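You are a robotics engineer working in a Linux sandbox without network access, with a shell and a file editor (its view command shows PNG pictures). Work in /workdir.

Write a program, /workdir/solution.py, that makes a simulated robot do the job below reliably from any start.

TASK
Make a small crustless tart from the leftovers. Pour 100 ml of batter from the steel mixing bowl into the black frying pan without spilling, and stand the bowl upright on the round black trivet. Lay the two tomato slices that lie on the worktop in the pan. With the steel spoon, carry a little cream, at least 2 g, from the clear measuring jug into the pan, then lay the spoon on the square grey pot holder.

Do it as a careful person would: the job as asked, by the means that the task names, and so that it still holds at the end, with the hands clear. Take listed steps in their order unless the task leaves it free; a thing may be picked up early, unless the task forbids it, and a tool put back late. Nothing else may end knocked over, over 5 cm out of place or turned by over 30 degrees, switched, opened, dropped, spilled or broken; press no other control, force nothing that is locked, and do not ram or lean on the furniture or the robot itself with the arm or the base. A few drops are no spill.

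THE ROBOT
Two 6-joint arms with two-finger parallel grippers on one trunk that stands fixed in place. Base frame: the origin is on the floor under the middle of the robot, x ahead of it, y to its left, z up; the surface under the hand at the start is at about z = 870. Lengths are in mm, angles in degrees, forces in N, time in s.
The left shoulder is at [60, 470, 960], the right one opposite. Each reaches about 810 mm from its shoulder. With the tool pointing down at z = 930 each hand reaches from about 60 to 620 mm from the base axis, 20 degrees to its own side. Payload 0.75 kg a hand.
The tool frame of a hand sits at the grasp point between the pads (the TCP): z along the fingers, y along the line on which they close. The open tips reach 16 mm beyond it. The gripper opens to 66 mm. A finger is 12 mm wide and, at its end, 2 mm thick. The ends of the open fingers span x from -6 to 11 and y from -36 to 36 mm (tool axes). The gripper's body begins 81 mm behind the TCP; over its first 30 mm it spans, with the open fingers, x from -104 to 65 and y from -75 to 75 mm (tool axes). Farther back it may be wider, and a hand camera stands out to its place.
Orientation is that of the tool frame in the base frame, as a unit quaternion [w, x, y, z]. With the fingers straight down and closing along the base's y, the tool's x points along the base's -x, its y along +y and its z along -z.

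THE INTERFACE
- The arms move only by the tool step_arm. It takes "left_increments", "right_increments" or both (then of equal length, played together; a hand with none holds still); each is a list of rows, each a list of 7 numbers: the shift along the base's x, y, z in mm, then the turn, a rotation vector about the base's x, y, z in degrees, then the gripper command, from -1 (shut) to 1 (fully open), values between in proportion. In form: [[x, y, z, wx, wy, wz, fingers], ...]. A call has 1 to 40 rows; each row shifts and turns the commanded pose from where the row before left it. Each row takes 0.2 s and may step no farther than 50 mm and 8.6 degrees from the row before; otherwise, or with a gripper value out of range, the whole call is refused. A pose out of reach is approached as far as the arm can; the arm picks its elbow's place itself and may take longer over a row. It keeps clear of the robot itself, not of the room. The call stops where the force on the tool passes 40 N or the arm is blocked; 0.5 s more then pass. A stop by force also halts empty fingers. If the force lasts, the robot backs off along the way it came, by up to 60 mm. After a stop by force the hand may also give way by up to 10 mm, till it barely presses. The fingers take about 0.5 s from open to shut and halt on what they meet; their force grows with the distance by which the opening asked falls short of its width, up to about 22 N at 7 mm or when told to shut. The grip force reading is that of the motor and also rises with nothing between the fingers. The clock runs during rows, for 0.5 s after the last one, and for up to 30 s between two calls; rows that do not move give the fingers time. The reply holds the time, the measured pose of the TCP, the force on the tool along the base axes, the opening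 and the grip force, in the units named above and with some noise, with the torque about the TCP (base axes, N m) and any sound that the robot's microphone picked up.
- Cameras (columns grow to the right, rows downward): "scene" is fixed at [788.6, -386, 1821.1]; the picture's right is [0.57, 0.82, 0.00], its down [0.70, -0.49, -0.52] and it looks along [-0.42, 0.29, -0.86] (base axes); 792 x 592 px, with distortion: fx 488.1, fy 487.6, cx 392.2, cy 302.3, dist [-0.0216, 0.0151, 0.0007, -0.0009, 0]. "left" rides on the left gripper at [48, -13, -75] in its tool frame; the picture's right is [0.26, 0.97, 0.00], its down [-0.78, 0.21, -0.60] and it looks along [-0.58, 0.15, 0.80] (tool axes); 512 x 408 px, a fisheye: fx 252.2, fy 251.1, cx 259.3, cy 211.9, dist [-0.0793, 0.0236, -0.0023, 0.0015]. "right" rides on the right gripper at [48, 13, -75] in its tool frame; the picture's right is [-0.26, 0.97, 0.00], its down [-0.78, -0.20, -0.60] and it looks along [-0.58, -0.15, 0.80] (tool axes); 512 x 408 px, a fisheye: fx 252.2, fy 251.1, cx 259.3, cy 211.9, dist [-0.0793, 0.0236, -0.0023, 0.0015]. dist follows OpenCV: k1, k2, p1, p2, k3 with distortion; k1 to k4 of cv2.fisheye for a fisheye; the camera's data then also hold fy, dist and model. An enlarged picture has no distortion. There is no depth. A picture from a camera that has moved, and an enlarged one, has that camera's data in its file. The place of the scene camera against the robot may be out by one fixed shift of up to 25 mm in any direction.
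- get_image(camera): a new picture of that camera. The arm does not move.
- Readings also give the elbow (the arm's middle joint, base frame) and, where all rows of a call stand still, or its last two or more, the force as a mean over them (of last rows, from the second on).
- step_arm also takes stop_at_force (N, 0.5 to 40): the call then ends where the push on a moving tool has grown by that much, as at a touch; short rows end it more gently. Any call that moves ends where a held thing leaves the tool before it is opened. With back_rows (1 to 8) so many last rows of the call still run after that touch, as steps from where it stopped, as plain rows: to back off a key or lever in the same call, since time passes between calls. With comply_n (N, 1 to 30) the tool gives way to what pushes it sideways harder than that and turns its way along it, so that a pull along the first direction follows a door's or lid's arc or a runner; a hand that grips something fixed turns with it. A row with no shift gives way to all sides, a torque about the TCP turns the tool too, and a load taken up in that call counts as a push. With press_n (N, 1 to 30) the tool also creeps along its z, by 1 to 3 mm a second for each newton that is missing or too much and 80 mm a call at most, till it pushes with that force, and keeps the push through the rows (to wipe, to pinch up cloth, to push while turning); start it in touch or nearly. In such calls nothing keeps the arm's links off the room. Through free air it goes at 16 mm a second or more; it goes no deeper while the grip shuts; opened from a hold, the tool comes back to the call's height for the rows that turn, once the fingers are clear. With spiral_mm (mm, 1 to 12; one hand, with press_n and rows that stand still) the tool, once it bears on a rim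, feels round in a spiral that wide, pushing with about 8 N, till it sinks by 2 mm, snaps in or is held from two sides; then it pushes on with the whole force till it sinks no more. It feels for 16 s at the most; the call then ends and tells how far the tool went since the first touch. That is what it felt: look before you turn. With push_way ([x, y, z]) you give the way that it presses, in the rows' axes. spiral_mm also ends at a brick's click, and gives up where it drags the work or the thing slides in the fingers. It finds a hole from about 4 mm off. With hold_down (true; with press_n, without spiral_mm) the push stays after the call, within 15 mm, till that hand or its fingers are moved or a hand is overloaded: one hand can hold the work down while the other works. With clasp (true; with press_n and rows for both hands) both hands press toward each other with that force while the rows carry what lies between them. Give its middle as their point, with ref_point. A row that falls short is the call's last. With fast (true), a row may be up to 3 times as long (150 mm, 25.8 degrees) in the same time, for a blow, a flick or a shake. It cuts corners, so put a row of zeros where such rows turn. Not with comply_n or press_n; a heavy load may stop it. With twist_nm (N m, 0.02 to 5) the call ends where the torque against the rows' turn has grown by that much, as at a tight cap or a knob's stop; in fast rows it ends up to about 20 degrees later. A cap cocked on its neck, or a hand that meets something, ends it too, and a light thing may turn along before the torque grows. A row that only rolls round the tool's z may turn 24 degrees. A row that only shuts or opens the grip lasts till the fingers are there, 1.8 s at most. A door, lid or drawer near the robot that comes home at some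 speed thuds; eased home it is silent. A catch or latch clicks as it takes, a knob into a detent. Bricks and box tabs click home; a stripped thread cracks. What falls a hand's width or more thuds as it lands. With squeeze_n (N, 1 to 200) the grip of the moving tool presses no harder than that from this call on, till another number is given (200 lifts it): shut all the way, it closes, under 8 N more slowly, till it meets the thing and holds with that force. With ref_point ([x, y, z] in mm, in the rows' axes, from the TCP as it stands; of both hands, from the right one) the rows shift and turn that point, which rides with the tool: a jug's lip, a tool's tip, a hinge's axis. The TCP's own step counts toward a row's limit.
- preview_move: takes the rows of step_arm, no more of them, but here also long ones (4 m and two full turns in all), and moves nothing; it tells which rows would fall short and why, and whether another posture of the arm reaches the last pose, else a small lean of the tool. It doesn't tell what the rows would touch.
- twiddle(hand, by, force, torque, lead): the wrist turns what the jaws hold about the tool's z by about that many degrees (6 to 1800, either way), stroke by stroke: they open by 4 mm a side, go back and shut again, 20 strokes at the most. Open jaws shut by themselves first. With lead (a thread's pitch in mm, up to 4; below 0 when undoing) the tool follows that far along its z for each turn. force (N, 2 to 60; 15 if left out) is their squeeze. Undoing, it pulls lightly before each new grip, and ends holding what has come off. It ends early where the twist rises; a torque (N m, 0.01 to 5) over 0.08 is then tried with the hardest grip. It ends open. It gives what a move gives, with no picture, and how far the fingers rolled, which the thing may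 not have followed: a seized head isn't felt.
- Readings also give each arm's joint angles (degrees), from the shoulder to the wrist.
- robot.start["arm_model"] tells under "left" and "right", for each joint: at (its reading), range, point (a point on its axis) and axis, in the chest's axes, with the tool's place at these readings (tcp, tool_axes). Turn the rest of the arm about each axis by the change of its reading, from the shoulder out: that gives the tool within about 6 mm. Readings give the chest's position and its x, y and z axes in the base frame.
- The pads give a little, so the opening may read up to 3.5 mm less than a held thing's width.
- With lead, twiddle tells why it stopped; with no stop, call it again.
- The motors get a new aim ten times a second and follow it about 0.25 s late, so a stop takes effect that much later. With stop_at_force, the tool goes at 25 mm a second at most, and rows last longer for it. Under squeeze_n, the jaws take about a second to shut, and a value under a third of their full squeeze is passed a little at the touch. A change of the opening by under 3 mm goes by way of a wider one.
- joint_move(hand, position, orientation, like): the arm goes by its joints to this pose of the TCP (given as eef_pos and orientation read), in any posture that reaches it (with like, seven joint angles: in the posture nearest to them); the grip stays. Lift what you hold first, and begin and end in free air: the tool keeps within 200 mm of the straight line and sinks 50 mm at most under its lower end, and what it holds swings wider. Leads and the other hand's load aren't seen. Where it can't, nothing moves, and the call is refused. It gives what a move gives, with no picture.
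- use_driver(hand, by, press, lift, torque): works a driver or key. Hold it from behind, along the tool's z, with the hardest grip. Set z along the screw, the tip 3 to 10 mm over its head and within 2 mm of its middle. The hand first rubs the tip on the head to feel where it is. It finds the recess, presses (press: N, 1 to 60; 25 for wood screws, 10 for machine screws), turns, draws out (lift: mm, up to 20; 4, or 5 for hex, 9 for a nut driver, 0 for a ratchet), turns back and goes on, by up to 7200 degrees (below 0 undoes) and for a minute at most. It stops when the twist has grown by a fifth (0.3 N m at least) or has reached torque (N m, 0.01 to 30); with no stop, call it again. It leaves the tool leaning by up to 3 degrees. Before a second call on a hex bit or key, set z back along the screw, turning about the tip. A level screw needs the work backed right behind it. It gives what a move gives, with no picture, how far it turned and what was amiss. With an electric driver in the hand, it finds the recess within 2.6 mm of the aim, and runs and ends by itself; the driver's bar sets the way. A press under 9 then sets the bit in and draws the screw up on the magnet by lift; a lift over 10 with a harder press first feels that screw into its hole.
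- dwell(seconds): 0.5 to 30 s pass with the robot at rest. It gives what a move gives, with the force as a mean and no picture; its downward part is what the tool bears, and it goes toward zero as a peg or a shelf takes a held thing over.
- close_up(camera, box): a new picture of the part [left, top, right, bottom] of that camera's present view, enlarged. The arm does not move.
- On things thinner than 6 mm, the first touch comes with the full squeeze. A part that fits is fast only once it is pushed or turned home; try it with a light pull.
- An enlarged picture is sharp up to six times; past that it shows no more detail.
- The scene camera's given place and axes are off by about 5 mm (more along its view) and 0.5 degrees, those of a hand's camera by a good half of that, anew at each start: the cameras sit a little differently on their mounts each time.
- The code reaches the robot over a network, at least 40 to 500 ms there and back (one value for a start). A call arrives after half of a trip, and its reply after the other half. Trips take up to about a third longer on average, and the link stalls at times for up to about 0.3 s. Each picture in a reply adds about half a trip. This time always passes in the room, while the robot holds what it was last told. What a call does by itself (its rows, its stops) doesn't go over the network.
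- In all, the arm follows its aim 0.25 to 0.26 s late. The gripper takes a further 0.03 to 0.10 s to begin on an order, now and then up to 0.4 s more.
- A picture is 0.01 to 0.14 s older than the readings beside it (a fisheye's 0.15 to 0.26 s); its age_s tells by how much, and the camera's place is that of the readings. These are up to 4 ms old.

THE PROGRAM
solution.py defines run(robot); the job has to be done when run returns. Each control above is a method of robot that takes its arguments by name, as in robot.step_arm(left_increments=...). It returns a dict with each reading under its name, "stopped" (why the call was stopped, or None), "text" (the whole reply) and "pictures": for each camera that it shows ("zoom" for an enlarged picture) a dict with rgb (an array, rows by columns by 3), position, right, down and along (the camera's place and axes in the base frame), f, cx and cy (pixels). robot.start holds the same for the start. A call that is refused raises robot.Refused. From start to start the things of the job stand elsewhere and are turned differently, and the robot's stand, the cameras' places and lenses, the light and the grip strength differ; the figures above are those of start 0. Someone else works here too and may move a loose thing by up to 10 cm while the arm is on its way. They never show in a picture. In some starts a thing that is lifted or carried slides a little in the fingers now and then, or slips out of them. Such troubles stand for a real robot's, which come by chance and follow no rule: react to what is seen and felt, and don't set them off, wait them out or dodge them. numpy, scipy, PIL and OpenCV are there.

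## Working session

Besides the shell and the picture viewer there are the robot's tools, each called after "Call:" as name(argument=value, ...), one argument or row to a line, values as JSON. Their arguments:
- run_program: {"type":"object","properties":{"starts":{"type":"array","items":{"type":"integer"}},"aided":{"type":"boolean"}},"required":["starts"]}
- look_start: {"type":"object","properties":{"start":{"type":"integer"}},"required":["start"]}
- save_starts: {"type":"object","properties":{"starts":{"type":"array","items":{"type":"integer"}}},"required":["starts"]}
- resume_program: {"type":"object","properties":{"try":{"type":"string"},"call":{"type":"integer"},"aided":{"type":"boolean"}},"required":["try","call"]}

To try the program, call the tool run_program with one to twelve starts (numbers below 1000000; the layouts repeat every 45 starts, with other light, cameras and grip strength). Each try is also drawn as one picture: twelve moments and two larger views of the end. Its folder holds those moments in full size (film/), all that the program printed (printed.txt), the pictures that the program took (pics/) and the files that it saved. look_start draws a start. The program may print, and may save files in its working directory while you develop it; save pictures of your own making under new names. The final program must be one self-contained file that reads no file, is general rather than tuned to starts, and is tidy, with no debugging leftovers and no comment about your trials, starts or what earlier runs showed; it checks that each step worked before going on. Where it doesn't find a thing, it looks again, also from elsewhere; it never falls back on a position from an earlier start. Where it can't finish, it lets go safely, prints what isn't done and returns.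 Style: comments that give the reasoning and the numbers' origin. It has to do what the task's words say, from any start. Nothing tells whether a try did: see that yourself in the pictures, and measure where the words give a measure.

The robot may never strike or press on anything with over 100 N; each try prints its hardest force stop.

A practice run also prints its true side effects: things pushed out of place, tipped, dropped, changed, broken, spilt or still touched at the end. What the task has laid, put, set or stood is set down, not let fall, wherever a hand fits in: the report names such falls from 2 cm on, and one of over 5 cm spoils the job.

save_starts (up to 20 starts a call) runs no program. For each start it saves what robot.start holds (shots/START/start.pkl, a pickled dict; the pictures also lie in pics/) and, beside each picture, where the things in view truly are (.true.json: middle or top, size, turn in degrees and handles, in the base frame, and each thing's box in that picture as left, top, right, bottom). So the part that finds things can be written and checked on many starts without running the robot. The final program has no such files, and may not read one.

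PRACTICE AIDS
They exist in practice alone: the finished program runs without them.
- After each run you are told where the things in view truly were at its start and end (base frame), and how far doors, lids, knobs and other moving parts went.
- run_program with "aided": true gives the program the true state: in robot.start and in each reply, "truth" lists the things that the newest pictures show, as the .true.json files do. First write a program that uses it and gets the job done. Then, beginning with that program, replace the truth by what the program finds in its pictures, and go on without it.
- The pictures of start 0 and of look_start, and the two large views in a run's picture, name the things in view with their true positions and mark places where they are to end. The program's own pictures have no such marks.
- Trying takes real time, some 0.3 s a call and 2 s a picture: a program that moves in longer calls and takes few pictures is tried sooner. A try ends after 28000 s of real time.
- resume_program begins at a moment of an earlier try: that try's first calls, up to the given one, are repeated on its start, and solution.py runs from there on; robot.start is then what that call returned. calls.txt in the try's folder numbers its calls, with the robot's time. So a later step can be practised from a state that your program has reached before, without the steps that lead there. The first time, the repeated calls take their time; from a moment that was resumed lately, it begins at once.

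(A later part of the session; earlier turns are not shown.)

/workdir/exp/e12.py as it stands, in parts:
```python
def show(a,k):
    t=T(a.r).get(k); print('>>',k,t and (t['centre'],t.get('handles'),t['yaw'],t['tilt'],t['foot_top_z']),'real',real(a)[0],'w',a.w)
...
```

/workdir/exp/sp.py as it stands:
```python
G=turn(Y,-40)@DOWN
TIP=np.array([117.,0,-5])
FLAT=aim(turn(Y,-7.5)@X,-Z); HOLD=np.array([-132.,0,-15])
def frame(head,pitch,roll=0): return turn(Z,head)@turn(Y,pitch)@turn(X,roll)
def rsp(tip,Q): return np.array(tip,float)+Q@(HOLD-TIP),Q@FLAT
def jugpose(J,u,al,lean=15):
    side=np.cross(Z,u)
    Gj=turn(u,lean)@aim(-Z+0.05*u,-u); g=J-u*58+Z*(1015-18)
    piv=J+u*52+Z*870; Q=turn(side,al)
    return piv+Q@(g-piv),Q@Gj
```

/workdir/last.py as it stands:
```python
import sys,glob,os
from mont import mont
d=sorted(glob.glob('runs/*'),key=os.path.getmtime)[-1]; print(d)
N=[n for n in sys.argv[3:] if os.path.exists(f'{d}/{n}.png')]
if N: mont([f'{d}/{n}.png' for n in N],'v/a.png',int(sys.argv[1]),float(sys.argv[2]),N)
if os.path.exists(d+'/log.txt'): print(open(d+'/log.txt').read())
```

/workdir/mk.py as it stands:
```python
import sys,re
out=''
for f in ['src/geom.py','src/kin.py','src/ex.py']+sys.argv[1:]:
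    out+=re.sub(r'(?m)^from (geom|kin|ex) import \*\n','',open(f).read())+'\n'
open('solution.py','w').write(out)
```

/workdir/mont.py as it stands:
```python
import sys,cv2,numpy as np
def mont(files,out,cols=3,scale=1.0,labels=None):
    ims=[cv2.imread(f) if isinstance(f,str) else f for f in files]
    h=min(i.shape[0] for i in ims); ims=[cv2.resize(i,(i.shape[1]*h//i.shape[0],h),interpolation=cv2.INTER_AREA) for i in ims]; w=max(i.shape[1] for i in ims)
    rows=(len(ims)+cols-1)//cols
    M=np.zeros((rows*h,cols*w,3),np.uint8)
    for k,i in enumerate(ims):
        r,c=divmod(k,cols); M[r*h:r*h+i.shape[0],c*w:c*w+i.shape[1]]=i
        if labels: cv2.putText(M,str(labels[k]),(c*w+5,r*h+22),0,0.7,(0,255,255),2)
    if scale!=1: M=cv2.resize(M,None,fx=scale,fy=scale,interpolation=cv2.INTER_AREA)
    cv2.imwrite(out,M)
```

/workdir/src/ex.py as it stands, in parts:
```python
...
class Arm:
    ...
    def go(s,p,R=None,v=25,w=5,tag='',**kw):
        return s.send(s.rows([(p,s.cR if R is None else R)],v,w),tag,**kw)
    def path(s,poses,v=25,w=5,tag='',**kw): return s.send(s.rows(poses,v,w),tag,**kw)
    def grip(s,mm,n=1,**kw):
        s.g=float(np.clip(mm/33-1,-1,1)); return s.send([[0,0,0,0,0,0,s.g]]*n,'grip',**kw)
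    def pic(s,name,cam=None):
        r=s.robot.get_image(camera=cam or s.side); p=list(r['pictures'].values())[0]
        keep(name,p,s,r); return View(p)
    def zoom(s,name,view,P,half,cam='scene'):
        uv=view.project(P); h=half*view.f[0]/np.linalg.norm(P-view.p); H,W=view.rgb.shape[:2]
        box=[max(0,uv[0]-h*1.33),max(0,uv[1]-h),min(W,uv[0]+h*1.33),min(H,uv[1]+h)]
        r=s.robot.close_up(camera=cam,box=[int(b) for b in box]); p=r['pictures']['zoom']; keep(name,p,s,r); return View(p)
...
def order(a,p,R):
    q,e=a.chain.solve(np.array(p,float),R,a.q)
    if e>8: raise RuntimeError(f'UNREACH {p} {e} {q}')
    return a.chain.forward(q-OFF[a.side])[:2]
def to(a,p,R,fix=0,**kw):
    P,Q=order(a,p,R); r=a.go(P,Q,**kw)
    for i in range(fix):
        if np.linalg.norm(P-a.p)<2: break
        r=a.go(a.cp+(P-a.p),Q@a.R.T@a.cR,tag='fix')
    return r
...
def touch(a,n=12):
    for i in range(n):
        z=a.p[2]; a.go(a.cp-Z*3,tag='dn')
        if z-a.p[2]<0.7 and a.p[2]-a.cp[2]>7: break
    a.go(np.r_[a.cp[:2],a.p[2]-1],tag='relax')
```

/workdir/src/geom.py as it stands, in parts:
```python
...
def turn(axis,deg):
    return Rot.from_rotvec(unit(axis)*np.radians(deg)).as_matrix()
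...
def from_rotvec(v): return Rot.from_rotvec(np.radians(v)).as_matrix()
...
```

```bash
cd /workdir && python3 last.py 5 0.75 big{0,1,3,4,6} hl h0 h1 h2 h3 h4 hs h5 h6 small4 | cut -c1-175 | sed -n '3,24p;38,48p;62,90p'
```

```text
r t=3.8 p [267.2 -60.5 937.1] err [-1.1 -2.8 7. ] [0.5 0.9 0.1] F [0.2 1.6 5.7] w 65.9 0.0 q [64. 14. 96. -4. 56. -1.]
r fix t=4.7 p [269.5 -58.8 928.9] err [ 0.1 -4. 5.7] [0.4 0.8 0.2] F [-0.4 0.1 5.8] w 65.9 0.1 q [65. 15. 96. -5. 55. -0.]
r t=6.9 p [265.6 -58.8 906.4] err [-1.7 -1.3 6.4] [0.6 0.7 0.1] F [0.7 3.4 5.7] w 65.9 0.0 q [65. 17. 99. -4. 51. -1.]
r fix t=7.8 p [267.4 -59.4 898.1] err [-1.6 -3.3 4.5] [0.4 1.2 0.2] F [-0.3 -2.6 4.5] w 65.9 0.1 q [65. 18. 99. -5. 51. -1.]
r t=9.7 p [267.9 -56.9 884.5] err [-0.4 -2.8 5.9] [0.5 0.9 0.2] F [1.2 1.8 7.3] w 65.9 0.0 q [ 65. 19. 100. -5. 48. -0.]
r dn t=10.6 p [268. -56.9 884.4] err [-0.3 -2.8 8.8] [0.7 0.7 0.1] F [ 2. 6.4 14.6] w 65.9 0.1 q [ 65. 19. 100. -5. 48. 0.]
r relax t=11.7 p [267.7 -57.1 884.3] err [-0.6 -3. 0.9] [0.5 0.7 0.6] F [-0.3 -0.1 -0.7] w 65.9 0.2 q [ 65. 19. 100. -5. 48. -0.]
r grip t=14.5 p [265.6 -57.8 884.3] err [-2.7 -3.7 0.9] [0.1 1. 0.4] F [1.7 5.1 4.9] w 47.0 8.2 q [ 65. 19. 100. -5. 49. -0.]
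r t=17.6 p [266.6 -57.1 967.6] err [ -1.7 -3. -15.8] [-1.5 1.6 0.3] F [-1.2 0.7 -9.4] w 47.0 8.3 q [65. 15. 89. -4. 66. -2.]
big ([261.0, -47.0, 956.0], -27.0, 1, [952.0, 959.0]) real [264.1 -53.6 972.7]
r t=20.2 p [445.9 -75. 972.7] err [-4.9 -6.8 -1.4] [-0.2 1.3 0.6] F [-12. -11.6 -0.8] w 47.0 8.3 q [47. 22. 80. -3. 50. -2.]
r t=22.9 p [445.7 -70.6 900.2] err [-2.6 -3.9 4.4] [0.4 0.8 0.3] F [2.8 1.4 6.6] w 47.0 8.1 q [47. 27. 88. -3. 38. -2.]
r fix t=24.1 p [446.3 -70.5 891.3] err [-4.5 -7.8 -0. ] [-0. 1.2 0.6] F [-7.8 -9.8 2.3] w 47.0 8.2 q [47. 28. 88. -5. 37. -1.]
big ([454.0, -65.0, 884.0], -46.0, 14, [875.0, 892.0]) real [451. -71.7 899.4]
r grip t=25.5 p [446.5 -69.3 890.9] err [-4.3 -6.6 -0.4] [0.1 1.3 0.4] F [-11.3 -11.3 0.4] w 60.0 0.0 q [47. 28. 88. -5. 37. -1.]
big ([454.0, -64.0, 878.0], -46.0, 0, [875.0, 880.0]) real [451.3 -70.5 899. ]
r t=27.6 p [448.9 -66.5 968.3] err [ -1.9 -3.8 -23. ] [-1.5 2.6 0.3] F [ 0.7 0.7 -7.6] w 60.0 0.0 q [47. 25. 76. -4. 53. -2.]
big ([454.0, -64.0, 878.0], -46.0, 0, [875.0, 880.0]) real [450.9 -65.6 976.2]
r t=31.0 p [ 306.9 -203. 1139.9] err [ 2.2 2.5 -7.6] [-1.1 0.8 0.6] F [ 0.1 1.1 -7.2] w 60.0 0.0 q [ 50. 5. 68. -5. 110. 47.]
l t=33.4 p [269.7 82.4 996.6] err [-1.6 1.1 -7.5] [ 1.2 1.5 -0.1] F [ 7.6 -16.8 2.3] w 65.9 0.1 q [61. 8. 93. 0. 65. 0.]
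l t=34.7 p [270.2 84.1 943.2] err [-0.7 2.6 9.1] [-0.6 0.6 0.1] F [ 1. -2.2 6. ] w 65.9 0.1 q [ 61. 9. 102. 0. 53. 0.]
l fix t=35.6 p [270.5 81.2 932.9] err [-1.2 2.4 7.9] [-0.7 0.7 -0.2] F [ 0.9 -0.6 7. ] w 65.9 0.0 q [ 62. 11. 103. -0. 51. 0.]
small ([461.0, 4.0, 878.0], 49.0, 0, [875.0, 880.0]) real [454.2 12.8 899.9]
l t=58.6 p [455. 7.7 969.9] err [ -1.3 3. -28.9] [ 1.4 2.6 -0.7] F [ 0.5 0.2 -8. ] w 60.0 0.1 q [50. 34. 62. -0. 57. 0.]
small ([461.0, 4.0, 878.0], 49.0, 0, [875.0, 880.0]) real [455.4 10.4 971.6]
l t=62.1 p [ 305.5 145.1 1091. ] err [ 4.2 -2.6 -7.4] [ 0.7 0.1 -0.2] F [ 11.2 -15. 6.8] w 60.0 0.1 q [53. 10. 71. -1. 99. 54.]
l t=63.9 p [311.6 148.9 981. ] err [-0.5 4.7 -0.8] [ 0.5 0.3 -0.1] F [ 4.8 -11.8 2.6] w 30.1 0.1 q [ 69. 2. 112. -45. 58. 91.]
l t=66.6 p [359.2 146.9 933.9] err [-2.5 2.9 7.5] [-0.6 -0.6 -0.5] F [-0.5 -1.5 6.3] w 30.1 0.0 q [ 62. 9. 113. -51. 47. 94.]
l t=68.5 p [360.4 147.2 908.7] err [-1.1 3.2 7.4] [-0.6 -0.9 -0.3] F [ 0.8 -2.8 6.6] w 30.1 0.0 q [ 62. 12. 115. -55. 44. 100.]
l t=70.2 p [362. 144.4 891.8] err [-0.3 3.6 8.5] [-0.6 -0.9 -0.3] F [ 0.6 -3.5 6.5] w 30.1 0.2 q [ 62. 15. 115. -57. 42. 103.]
l dn t=71.1 p [362.1 144.6 888.6] err [-0.2 3.8 8.3] [-0.6 -0.9 -0.3] F [-0.4 -2.6 6.9] w 30.1 0.0 q [ 62. 15. 116. -58. 42. 104.]
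l dn t=72.0 p [362.4 144.2 888.6] err [ 0.1 3.4 11.3] [-0.7 -1.1 -0.4] F [-4.2 1.5 11.9] w 30.4 1.4 q [ 62. 15. 116. -58. 42. 104.]
l relax t=72.9 p [362.2 144.4 888.5] err [-0.1 3.6 0.9] [-0. -0.6 -0.9] F [ 1.2 0.4 -1.6] w 30.2 0.5 q [ 62. 15. 115. -57. 42. 103.]
r t=92.2 p [ 150.5 -1.1 1105.2] err [ -0.8 4.5 -13.6] [-1.8 0.1 -0. ] F [ 0.7 12.3 -0.9] w 43.0 0.1 q [ 99. 1. 116. 78. -55. -156.]
r t=93.1 p [ 150.5 -1.2 1105.2] err [ -0.8 4.4 -13.6] [-1.8 0.1 -0. ] F [ 0.4 10.9 -0.4] w 43.0 0.0 q [ 99. 1. 116. 78. -55. -156.]
l t=95.6 p [ 339.2 119.9 1079.8] err [-1.5 2.8 0.9] [ 0.5 -0.5 -1. ] F [ -9.7 17.6 -10.6] w 5.1 33.1 q [ 63. 20. 63. -26. 101. 98.]
l fix t=96.5 p [ 341. 117.4 1079. ] err [-1.3 3.1 0.9] [ 0.4 -0.9 -0.9] F [-10. 18.9 -11.3] w 5.1 33.1 q [ 62. 20. 62. -26. 101. 99.]
spoon ([326.0, 107.0, 1077.0], 40.0, 17, [1028.0, 1126.0]) real [ 340.3 120.3 1080. ]
r t=98.6 p [ 179. 18.1 1069. ] err [-1.4 -2.9 -6.4] [-0.8 0.4 -0.4] F [ -1.9 -11.1 0.1] w 43.0 0.0 q [ 94. 7. 115. 71. -52. -147.]
r t=100.2 p [ 182.5 23.7 1125.5] err [ -0.2 4.1 -23.1] [-2.8 -0.1 -0.1] F [-2. 1.7 -8.1] w 43.0 0.1 q [ 93. 3. 108. 80. -50. -163.]
r t=101.7 p [ 181.3 20. 1111.2] err [-0.2 -0.4 -0.9] [-0.2 0.2 0.1] F [-0.4 0.5 6.4] w 43.0 0.1 q [ 93. 4. 111. 75. -50. -155.]
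r t=104.1 p [ 219.3 49.9 1098.1] err [-0.1 -2.4 -7.4] [-1. 0.2 -0.2] F [ -2.8 -14.5 -0.9] w 43.0 0.0 q [ 87. 10. 105. 72. -45. -154.]
r t=105.0 p [ 219.6 53.3 1103.3] err [ 0.3 -1.9 -7.9] [-0.8 0.2 -0.1] F [ -1.3 -13.2 -2.6] w 43.0 0.0 q [ 87. 10. 104. 73. -45. -155.]
r grip t=106.9 p [ 220. 54.3 1100.4] err [ 0.7 -0.9 -10.8] [-1.1 0.5 -0.3] F [ 0.2 -11.8 -0.4] w 2.1 32.9 q [ 87. 10. 104. 73. -45. -155.]
l grip t=109.0 p [ 342.7 117.3 1080.1] err [0.4 3. 2. ] [ 0.3 -0.9 -0.5] F [-0.2 1.6 -1.6] w 40.2 0.1 q [ 62. 21. 62. -26. 101. 99.]
l t=110.4 p [ 319.9 96.6 1143. ] err [0.3 1.4 1.5] [ 0.2 -0.7 -0.6] F [ -8.9 24. -15.2] w 40.2 0.0 q [ 66. 29. 36. -28. 119. 94.]
spoon ([328.0, 107.0, 1077.0], 40.0, 14, [1034.0, 1120.0]) real [ 240. 37.1 1096.3]
```

View /workdir/v/a.png

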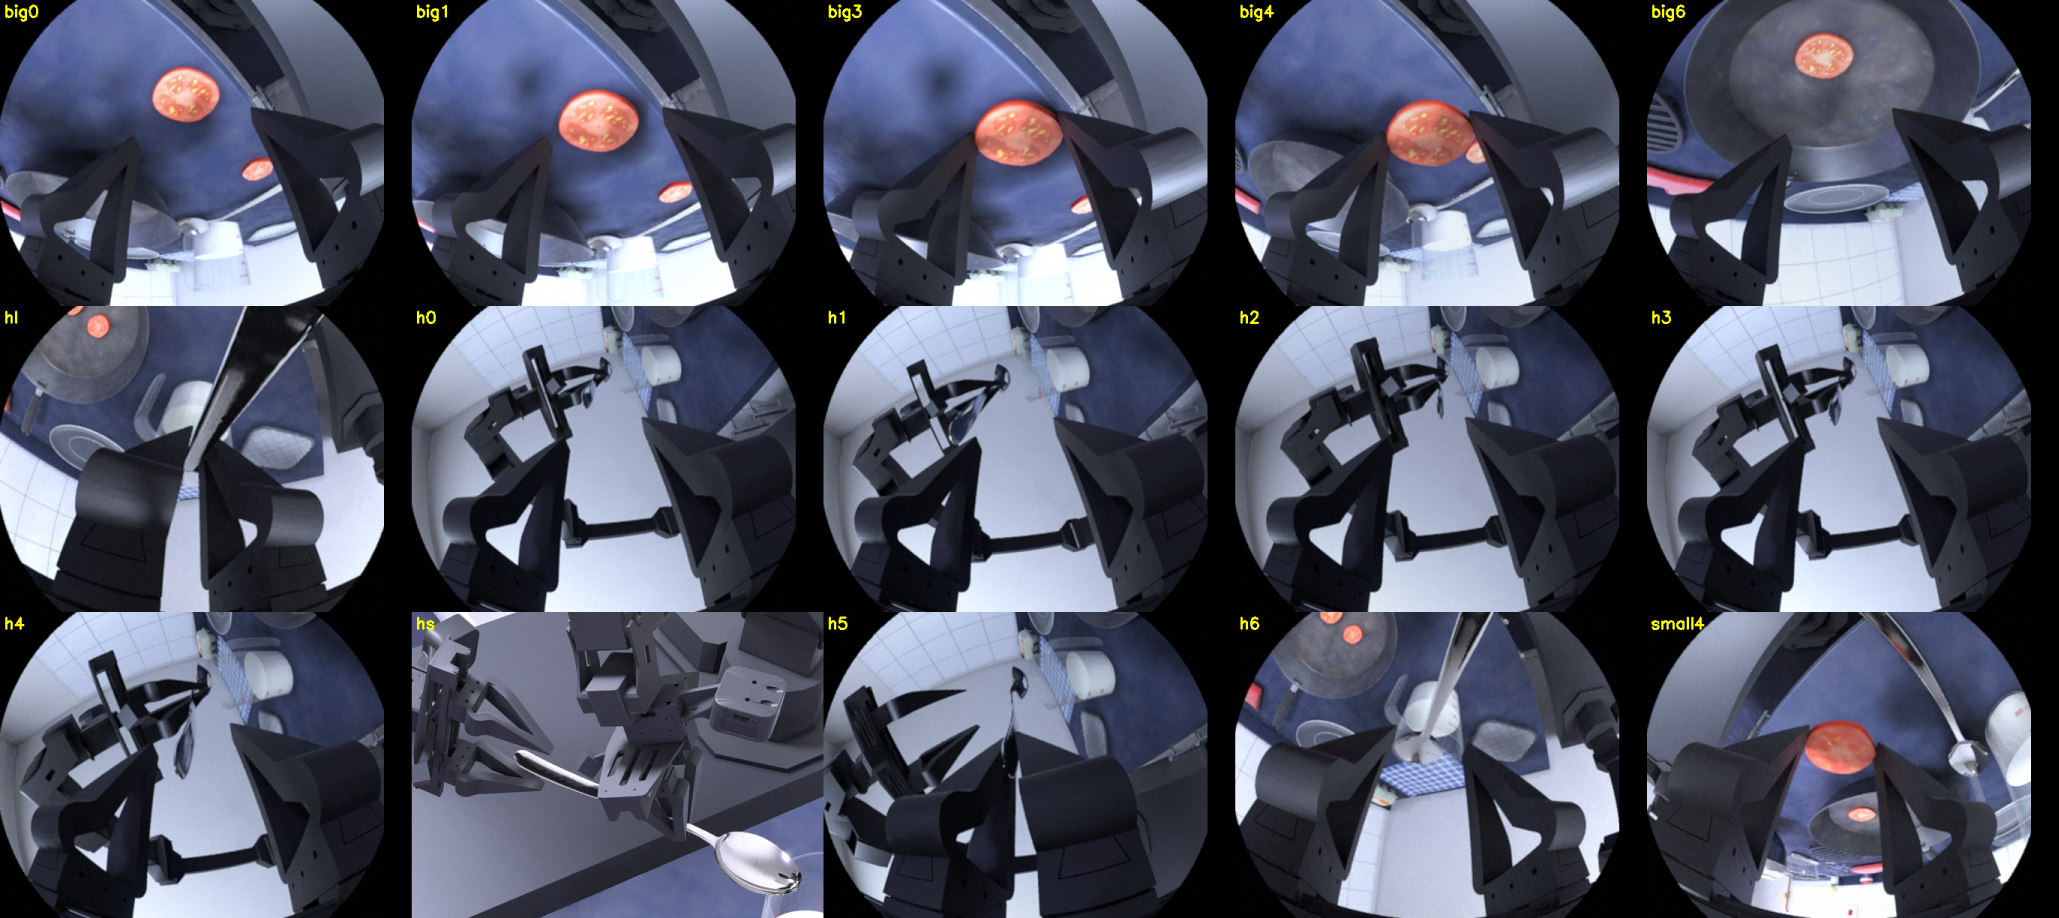

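```bash
cd /workdir
cat > exp/e18.py <<'E'
def run(robot):
    L,R=Arm(robot,'left'),Arm(robot,'right'); sc=L.pic('sc','scene'); pan=np.array([490,-30,0.])
    R.cp=R.p-[.7,-.9,-10.8]; R.cR=from_rotvec([1.1,-.5,.3])@R.R; L.cp=L.p-[.3,1.4,1.5]
    J0=np.array([440,231,0.]); hd=82; u=-turn(Z,hd)@X; J=pan+[-12,266,0]; LEAN=30; TURN=55
    W=lambda *w:[order(R,*rsp(J+u*d+Z*z,frame(hd,p))) for d,z,p in w]
    R.go(R.cp-Z*20-R.R[:,2]*120); R.path(W((230,1040,12)),v=25,w=5); show(R,'spoon'); R.pic('r0')
    def jp(f,al,up=0):
        p,Q=jugpose(J0+(J-J0)*f,turn(Z,TURN*(1-f))@u,al,LEAN); return p+Z*up,Q
    p,Gj=jp(0,0); z=Gj[:,2]; L.g=.5
    to(L,p-z*100,Gj); L.pic('j0'); to(L,p-z*50,Gj,2); L.pic('j1'); L.go(L.cp+z*50,v=8); L.go(L.cp+order(L,p,Gj)[0]-L.p)
    L.grip(12); L.grip(0); show(L,'jug'); L.pic('j2')
    to(L,*jp(0,0,25),v=5); show(L,'jug')
    L.path([order(L,*jp(f,0,25)) for f in np.linspace(0,1,8)[1:]],v=8,w=4); show(L,'jug')
    to(L,*jp(1,0,0),v=4); show(L,'jug')
    L.path([order(L,*jp(1,a)) for a in np.linspace(0,49,11)[1:]],v=6,w=2); show(L,'jug'); L.pic('j3'); R.pic('r1'); R.zoom('js',sc,J+u*120+Z*950,160)
    for k in range(2):
        R.path(W((190,1000,12),(90,985,15),(35,958,19),(30,922,25)),v=15,w=3); show(R,'spoon'); L.pic(f'a{k}')
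        R.path(W((45,982,12),(80,992,12),(190,992,12)),v=20,w=6); show(R,'spoon'); L.pic(f'b{k}'); R.zoom(f'c{k}',sc,J+u*190+Z*950,130)
        R.path(W((220,950,20),(225,905,35),(230,900,48)),v=15,w=5); robot.dwell(seconds=2); show(R,'spoon'); R.zoom(f'd{k}',sc,J+u*190+Z*900,130)
        R.path(W((220,980,20)),v=25,w=7)
    R.path(W((230,1040,12)))
    L.path([order(L,*jp(1,a)) for a in np.linspace(49,0,11)[1:]],v=6,w=2); show(L,'jug')
    to(L,*jp(1,0,25),v=5); L.path([order(L,*jp(f,0,25)) for f in np.linspace(1,0,8)[1:]],v=8,w=4); to(L,*jp(0,0,-8),v=4); show(L,'jug')
    L.grip(12); L.grip(40); L.go(L.cp-L.R[:,2]*90,v=10); show(L,'jug')
    H=np.array([340,120,1060.]); Q=frame(40,15); z=(Q@G)[:,2]
    to(L,H-z*80,Q@G); to(R,H+Q@HOLD-(Q@FLAT)[:,2]*120,Q@FLAT); to(R,H+Q@HOLD,Q@FLAT,1); show(R,'spoon')
    to(L,H-z*40,Q@G,1); L.pic('e0'); L.go(L.cp+z*40,v=8); L.grip(0); R.grip(43); R.go(R.cp-R.R[:,2]*70); show(L,'spoon')
    c=np.array([370,448,882.]); Q=frame(0,0); p=c+Q@X*18+Z*20
    to(L,[260,200,1090],Q@G); to(L,p+Z*200,Q@G); L.pic('e1'); to(L,p+Z*25,Q@G,1); show(L,'spoon'); L.go(L.cp-Z*15,v=4); touch(L); show(L,'spoon'); L.grip(12); L.grip(30); L.go(L.cp+Z*150,v=15); show(L,'spoon'); L.pic('e2'); L.zoom('e3',sc,c,130)
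E
python3 mk.py exp/sp.py exp/e18.py
```

```text
(no output)
```

Call:
resume_program(
  try="039_start30",
  call=84,
  aided=true,
)

```text
start 30: the program ran to its end; ended at 235 s after 76 calls; force stops 0; side effects: none; picture: runs/040_start30/film.png
truly, at the start (base frame, mm): steel mixing bowl middle [338.0, -319.0, 922.0], turned 76.0 degrees; frying pan middle [578.0, -30.0, 913.0], turned 0.0 degrees; trivet middle [600.0, -290.0, 879.0], turned -90.0 degrees; tomato slice middle [269.0, -51.0, 873.0], turned -28.0 degrees; tomato slice middle [273.0, 80.0, 873.0], turned 45.0 degrees; steel spoon middle [344.0, 146.0, 881.0], turned -1.0 degrees; measuring jug middle [440.0, 216.0, 942.0], turned -90.0 degrees; pot holder middle [370.0, 448.0, 876.0], turned -41.0 degrees
truly, at the end (base frame, mm): steel mixing bowl middle [394.0, -232.0, 922.0], turned 90.0 degrees; frying pan middle [589.0, -13.0, 913.0], turned -3.0 degrees; trivet middle [600.0, -290.0, 879.0], turned -90.0 degrees; tomato slice middle [464.0, -42.0, 878.0], turned -48.0 degrees; tomato slice middle [474.0, 26.0, 878.0], turned 46.0 degrees; steel spoon middle [368.0, 448.0, 890.0], turned 0.0 degrees; measuring jug middle [442.0, 220.0, 942.0], turned -91.0 degrees; pot holder middle [369.0, 448.0, 876.0], turned -41.0 degrees; tea towel middle [685.0, 512.0, 873.0], its own corners [[518.0, 626.0, 871.0], [520.0, 621.0, 873.0], [527.0, 622.0, 874.0], [531.0, 622.0, 876.0]], 26% lying open
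truly, parts that move: right base cupboard door turns from 0 (shut) to 108 (open) degrees: 0 at the start, 0 to 0 on the way, 0 at the end; top worktop drawer slides from 0 (shut) to 475 (open) mm: 0 at the start, 0 to 0 on the way, 0 at the end
```

```bash
cd /workdir && python3 last.py 5 0.75 r0 j0 j2 j3 r1 js a0 b0 c0 d1 e0 e1 e2 e3 | grep -E '^(jug|spoon|RESYNC)' | cut -c1-175
```

```text
spoon ([426.0, -120.0, 1065.0], 83.0, 10, [1031.0, 1099.0]) real [ 409.3 -234.1 1075.7]
jug ([436.0, 213.0, 943.0], -94.0, 1, [869.0, 1017.0]) real [398.3 271.1 998.4]
jug ([431.0, 220.0, 955.0], -94.0, 3, [877.0, 1033.0]) real [ 394.9 275.8 1014.5]
jug ([456.0, 237.0, 955.0], -148.0, 2, [879.0, 1031.0]) real [ 480.9 298.3 1013.7]
jug ([461.0, 235.0, 943.0], -148.0, 1, [869.0, 1018.0]) real [ 484.6 297.8 1000.4]
jug ([452.0, 166.0, 947.0], -159.0, 48, [822.0, 1071.0]) real [ 466.1 167.7 1034.1]
spoon ([455.0, 84.0, 971.0], 83.0, 23, [909.0, 1034.0]) real [ 441.3 -26.9 1009.6]
spoon ([436.0, -79.0, 1004.0], 83.0, 10, [968.0, 1039.0]) real [ 419.8 -193.3 1015.9]
spoon ([433.0, -78.0, 982.0], 84.0, 46, [878.0, 1087.0]) real [ 423.5 -165. 1062.6]
spoon ([454.0, 85.0, 968.0], 82.0, 23, [906.0, 1030.0]) real [ 440. -26.1 1006.6]
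spoon ([435.0, -77.0, 1003.0], 82.0, 10, [967.0, 1038.0]) real [ 418.6 -191.8 1015.1]
spoon ([432.0, -80.0, 979.0], 84.0, 46, [874.0, 1085.0]) real [ 422.7 -166.6 1060.5]
jug ([464.0, 226.0, 946.0], -145.0, 4, [867.0, 1025.0]) real [485.5 294. 998.1]
jug ([441.0, 219.0, 944.0], -91.0, 3, [867.0, 1021.0]) real [ 399.5 274.7 1000.6]
jug ([442.0, 220.0, 942.0], -91.0, 0, [870.0, 1015.0]) real [ 362.4 245.2 1054.1]
spoon ([328.0, 108.0, 1062.0], 39.0, 12, [1024.0, 1101.0]) real [ 239.6 36.4 1078. ]
spoon ([327.0, 110.0, 1064.0], 40.0, 12, [1026.0, 1103.0]) real [ 340.9 122.8 1058.9]
spoon ([369.0, 448.0, 925.0], 0.0, 3, [907.0, 944.0]) real [388.7 448.6 925.6]
spoon ([368.0, 448.0, 900.0], 0.0, 4, [881.0, 920.0]) real [387.5 448.6 900.8]
spoon ([368.0, 448.0, 890.0], 0.0, 1, [877.0, 903.0]) real [ 386.1 446.8 1039.3]
```

View /workdir/v/a.png

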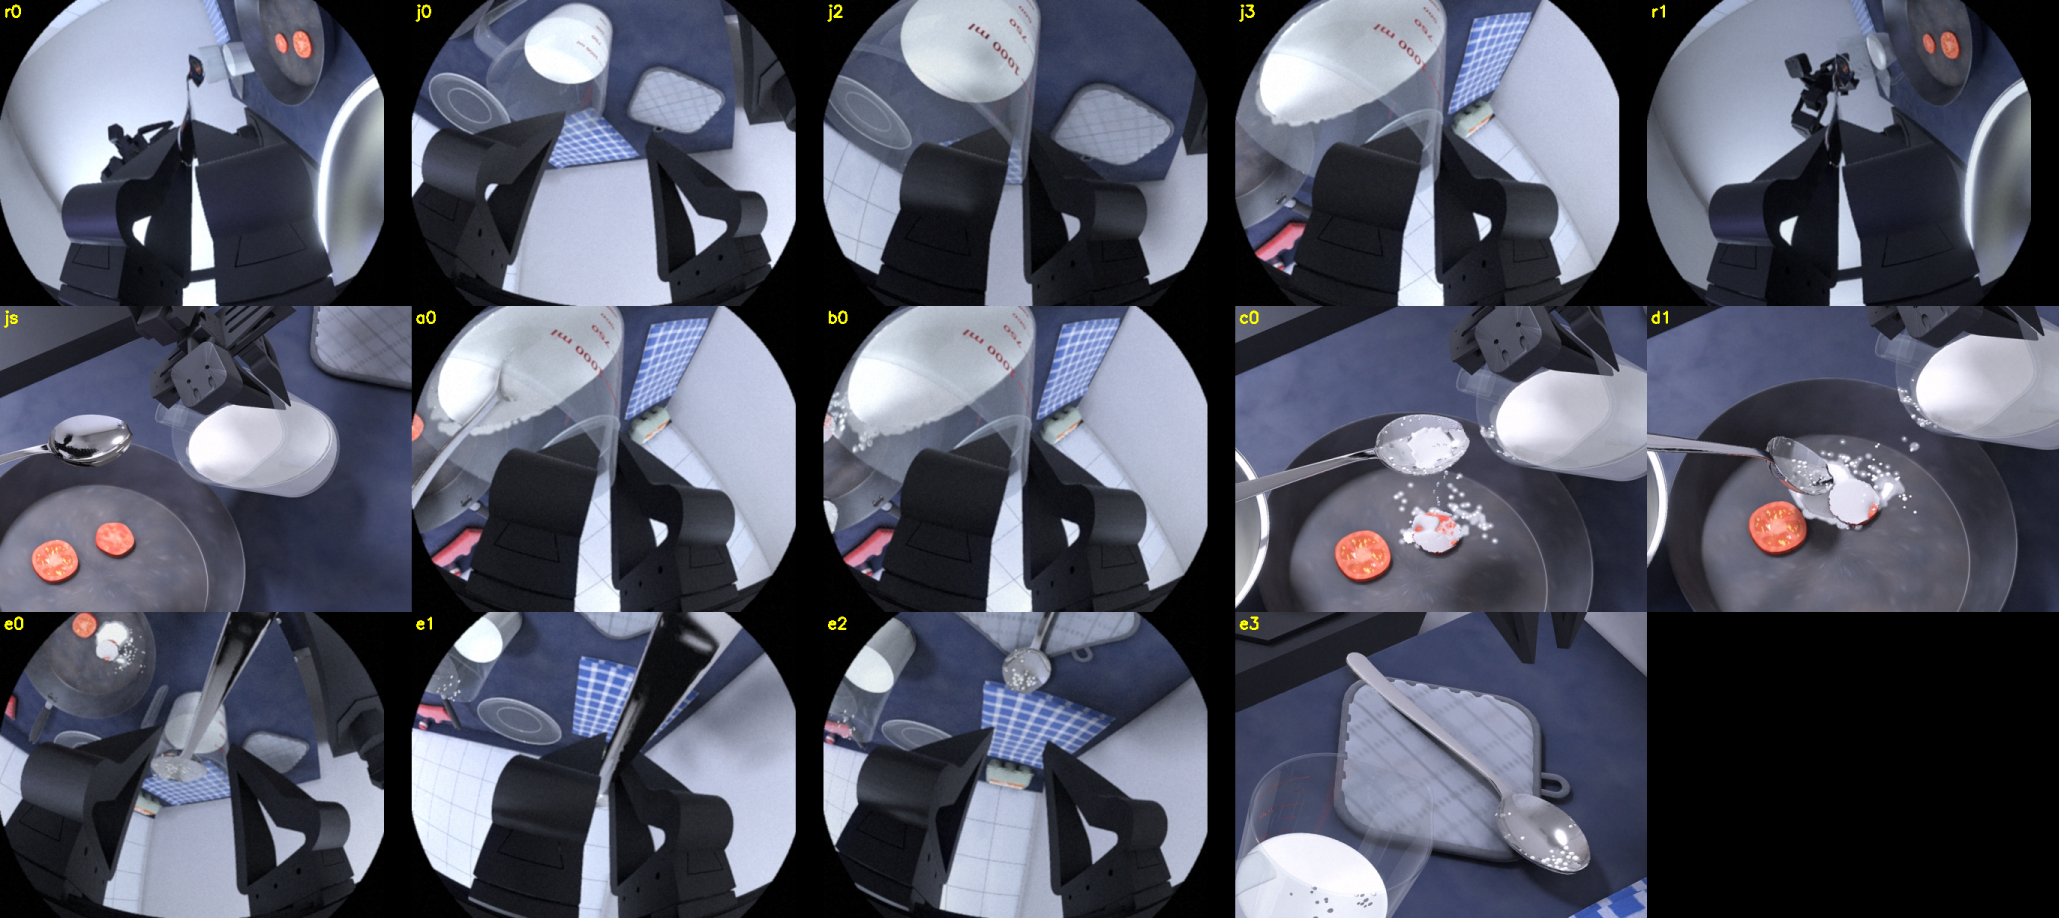

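```bash
cd /workdir && ls && wc -l src/*.py exp/*.py *.py
```

```text
ba1.py
ba2.py
dev.py
exp
fastik.py
ik2.py
last.py
mk.py
mont.py
pics
pool1.py
pose_true.py
runs
shots
side.py
solution.py
src
start0
tab.py
v
   80 src/ex.py
   50 src/geom.py
   29 src/kin.py
   21 exp/bowl.py
   15 exp/e1.py
   21 exp/e10.py
   22 exp/e11.py
   18 exp/e12.py
   62 exp/e13.py
   48 exp/e14.py
   10 exp/e15.py
   13 exp/e16.py
   15 exp/e16a.py
   35 exp/e17.py
   29 exp/e18.py
   17 exp/e2.py
   18 exp/e3.py
   17 exp/e4.py
   21 exp/e5.py
   13 exp/e6.py
   19 exp/e7.py
   36 exp/e8.py
   23 exp/e9.py
    8 exp/head.py
   10 exp/head2.py
   10 exp/sp.py
    5 exp/weigh.py
   32 ba1.py
   15 ba2.py
   19 dev.py
   35 fastik.py
   20 ik2.py
    6 last.py
    5 mk.py
   11 mont.py
   32 pool1.py
   77 pose_true.py
   19 side.py
  201 solution.py
    7 tab.py
 1144 total
```

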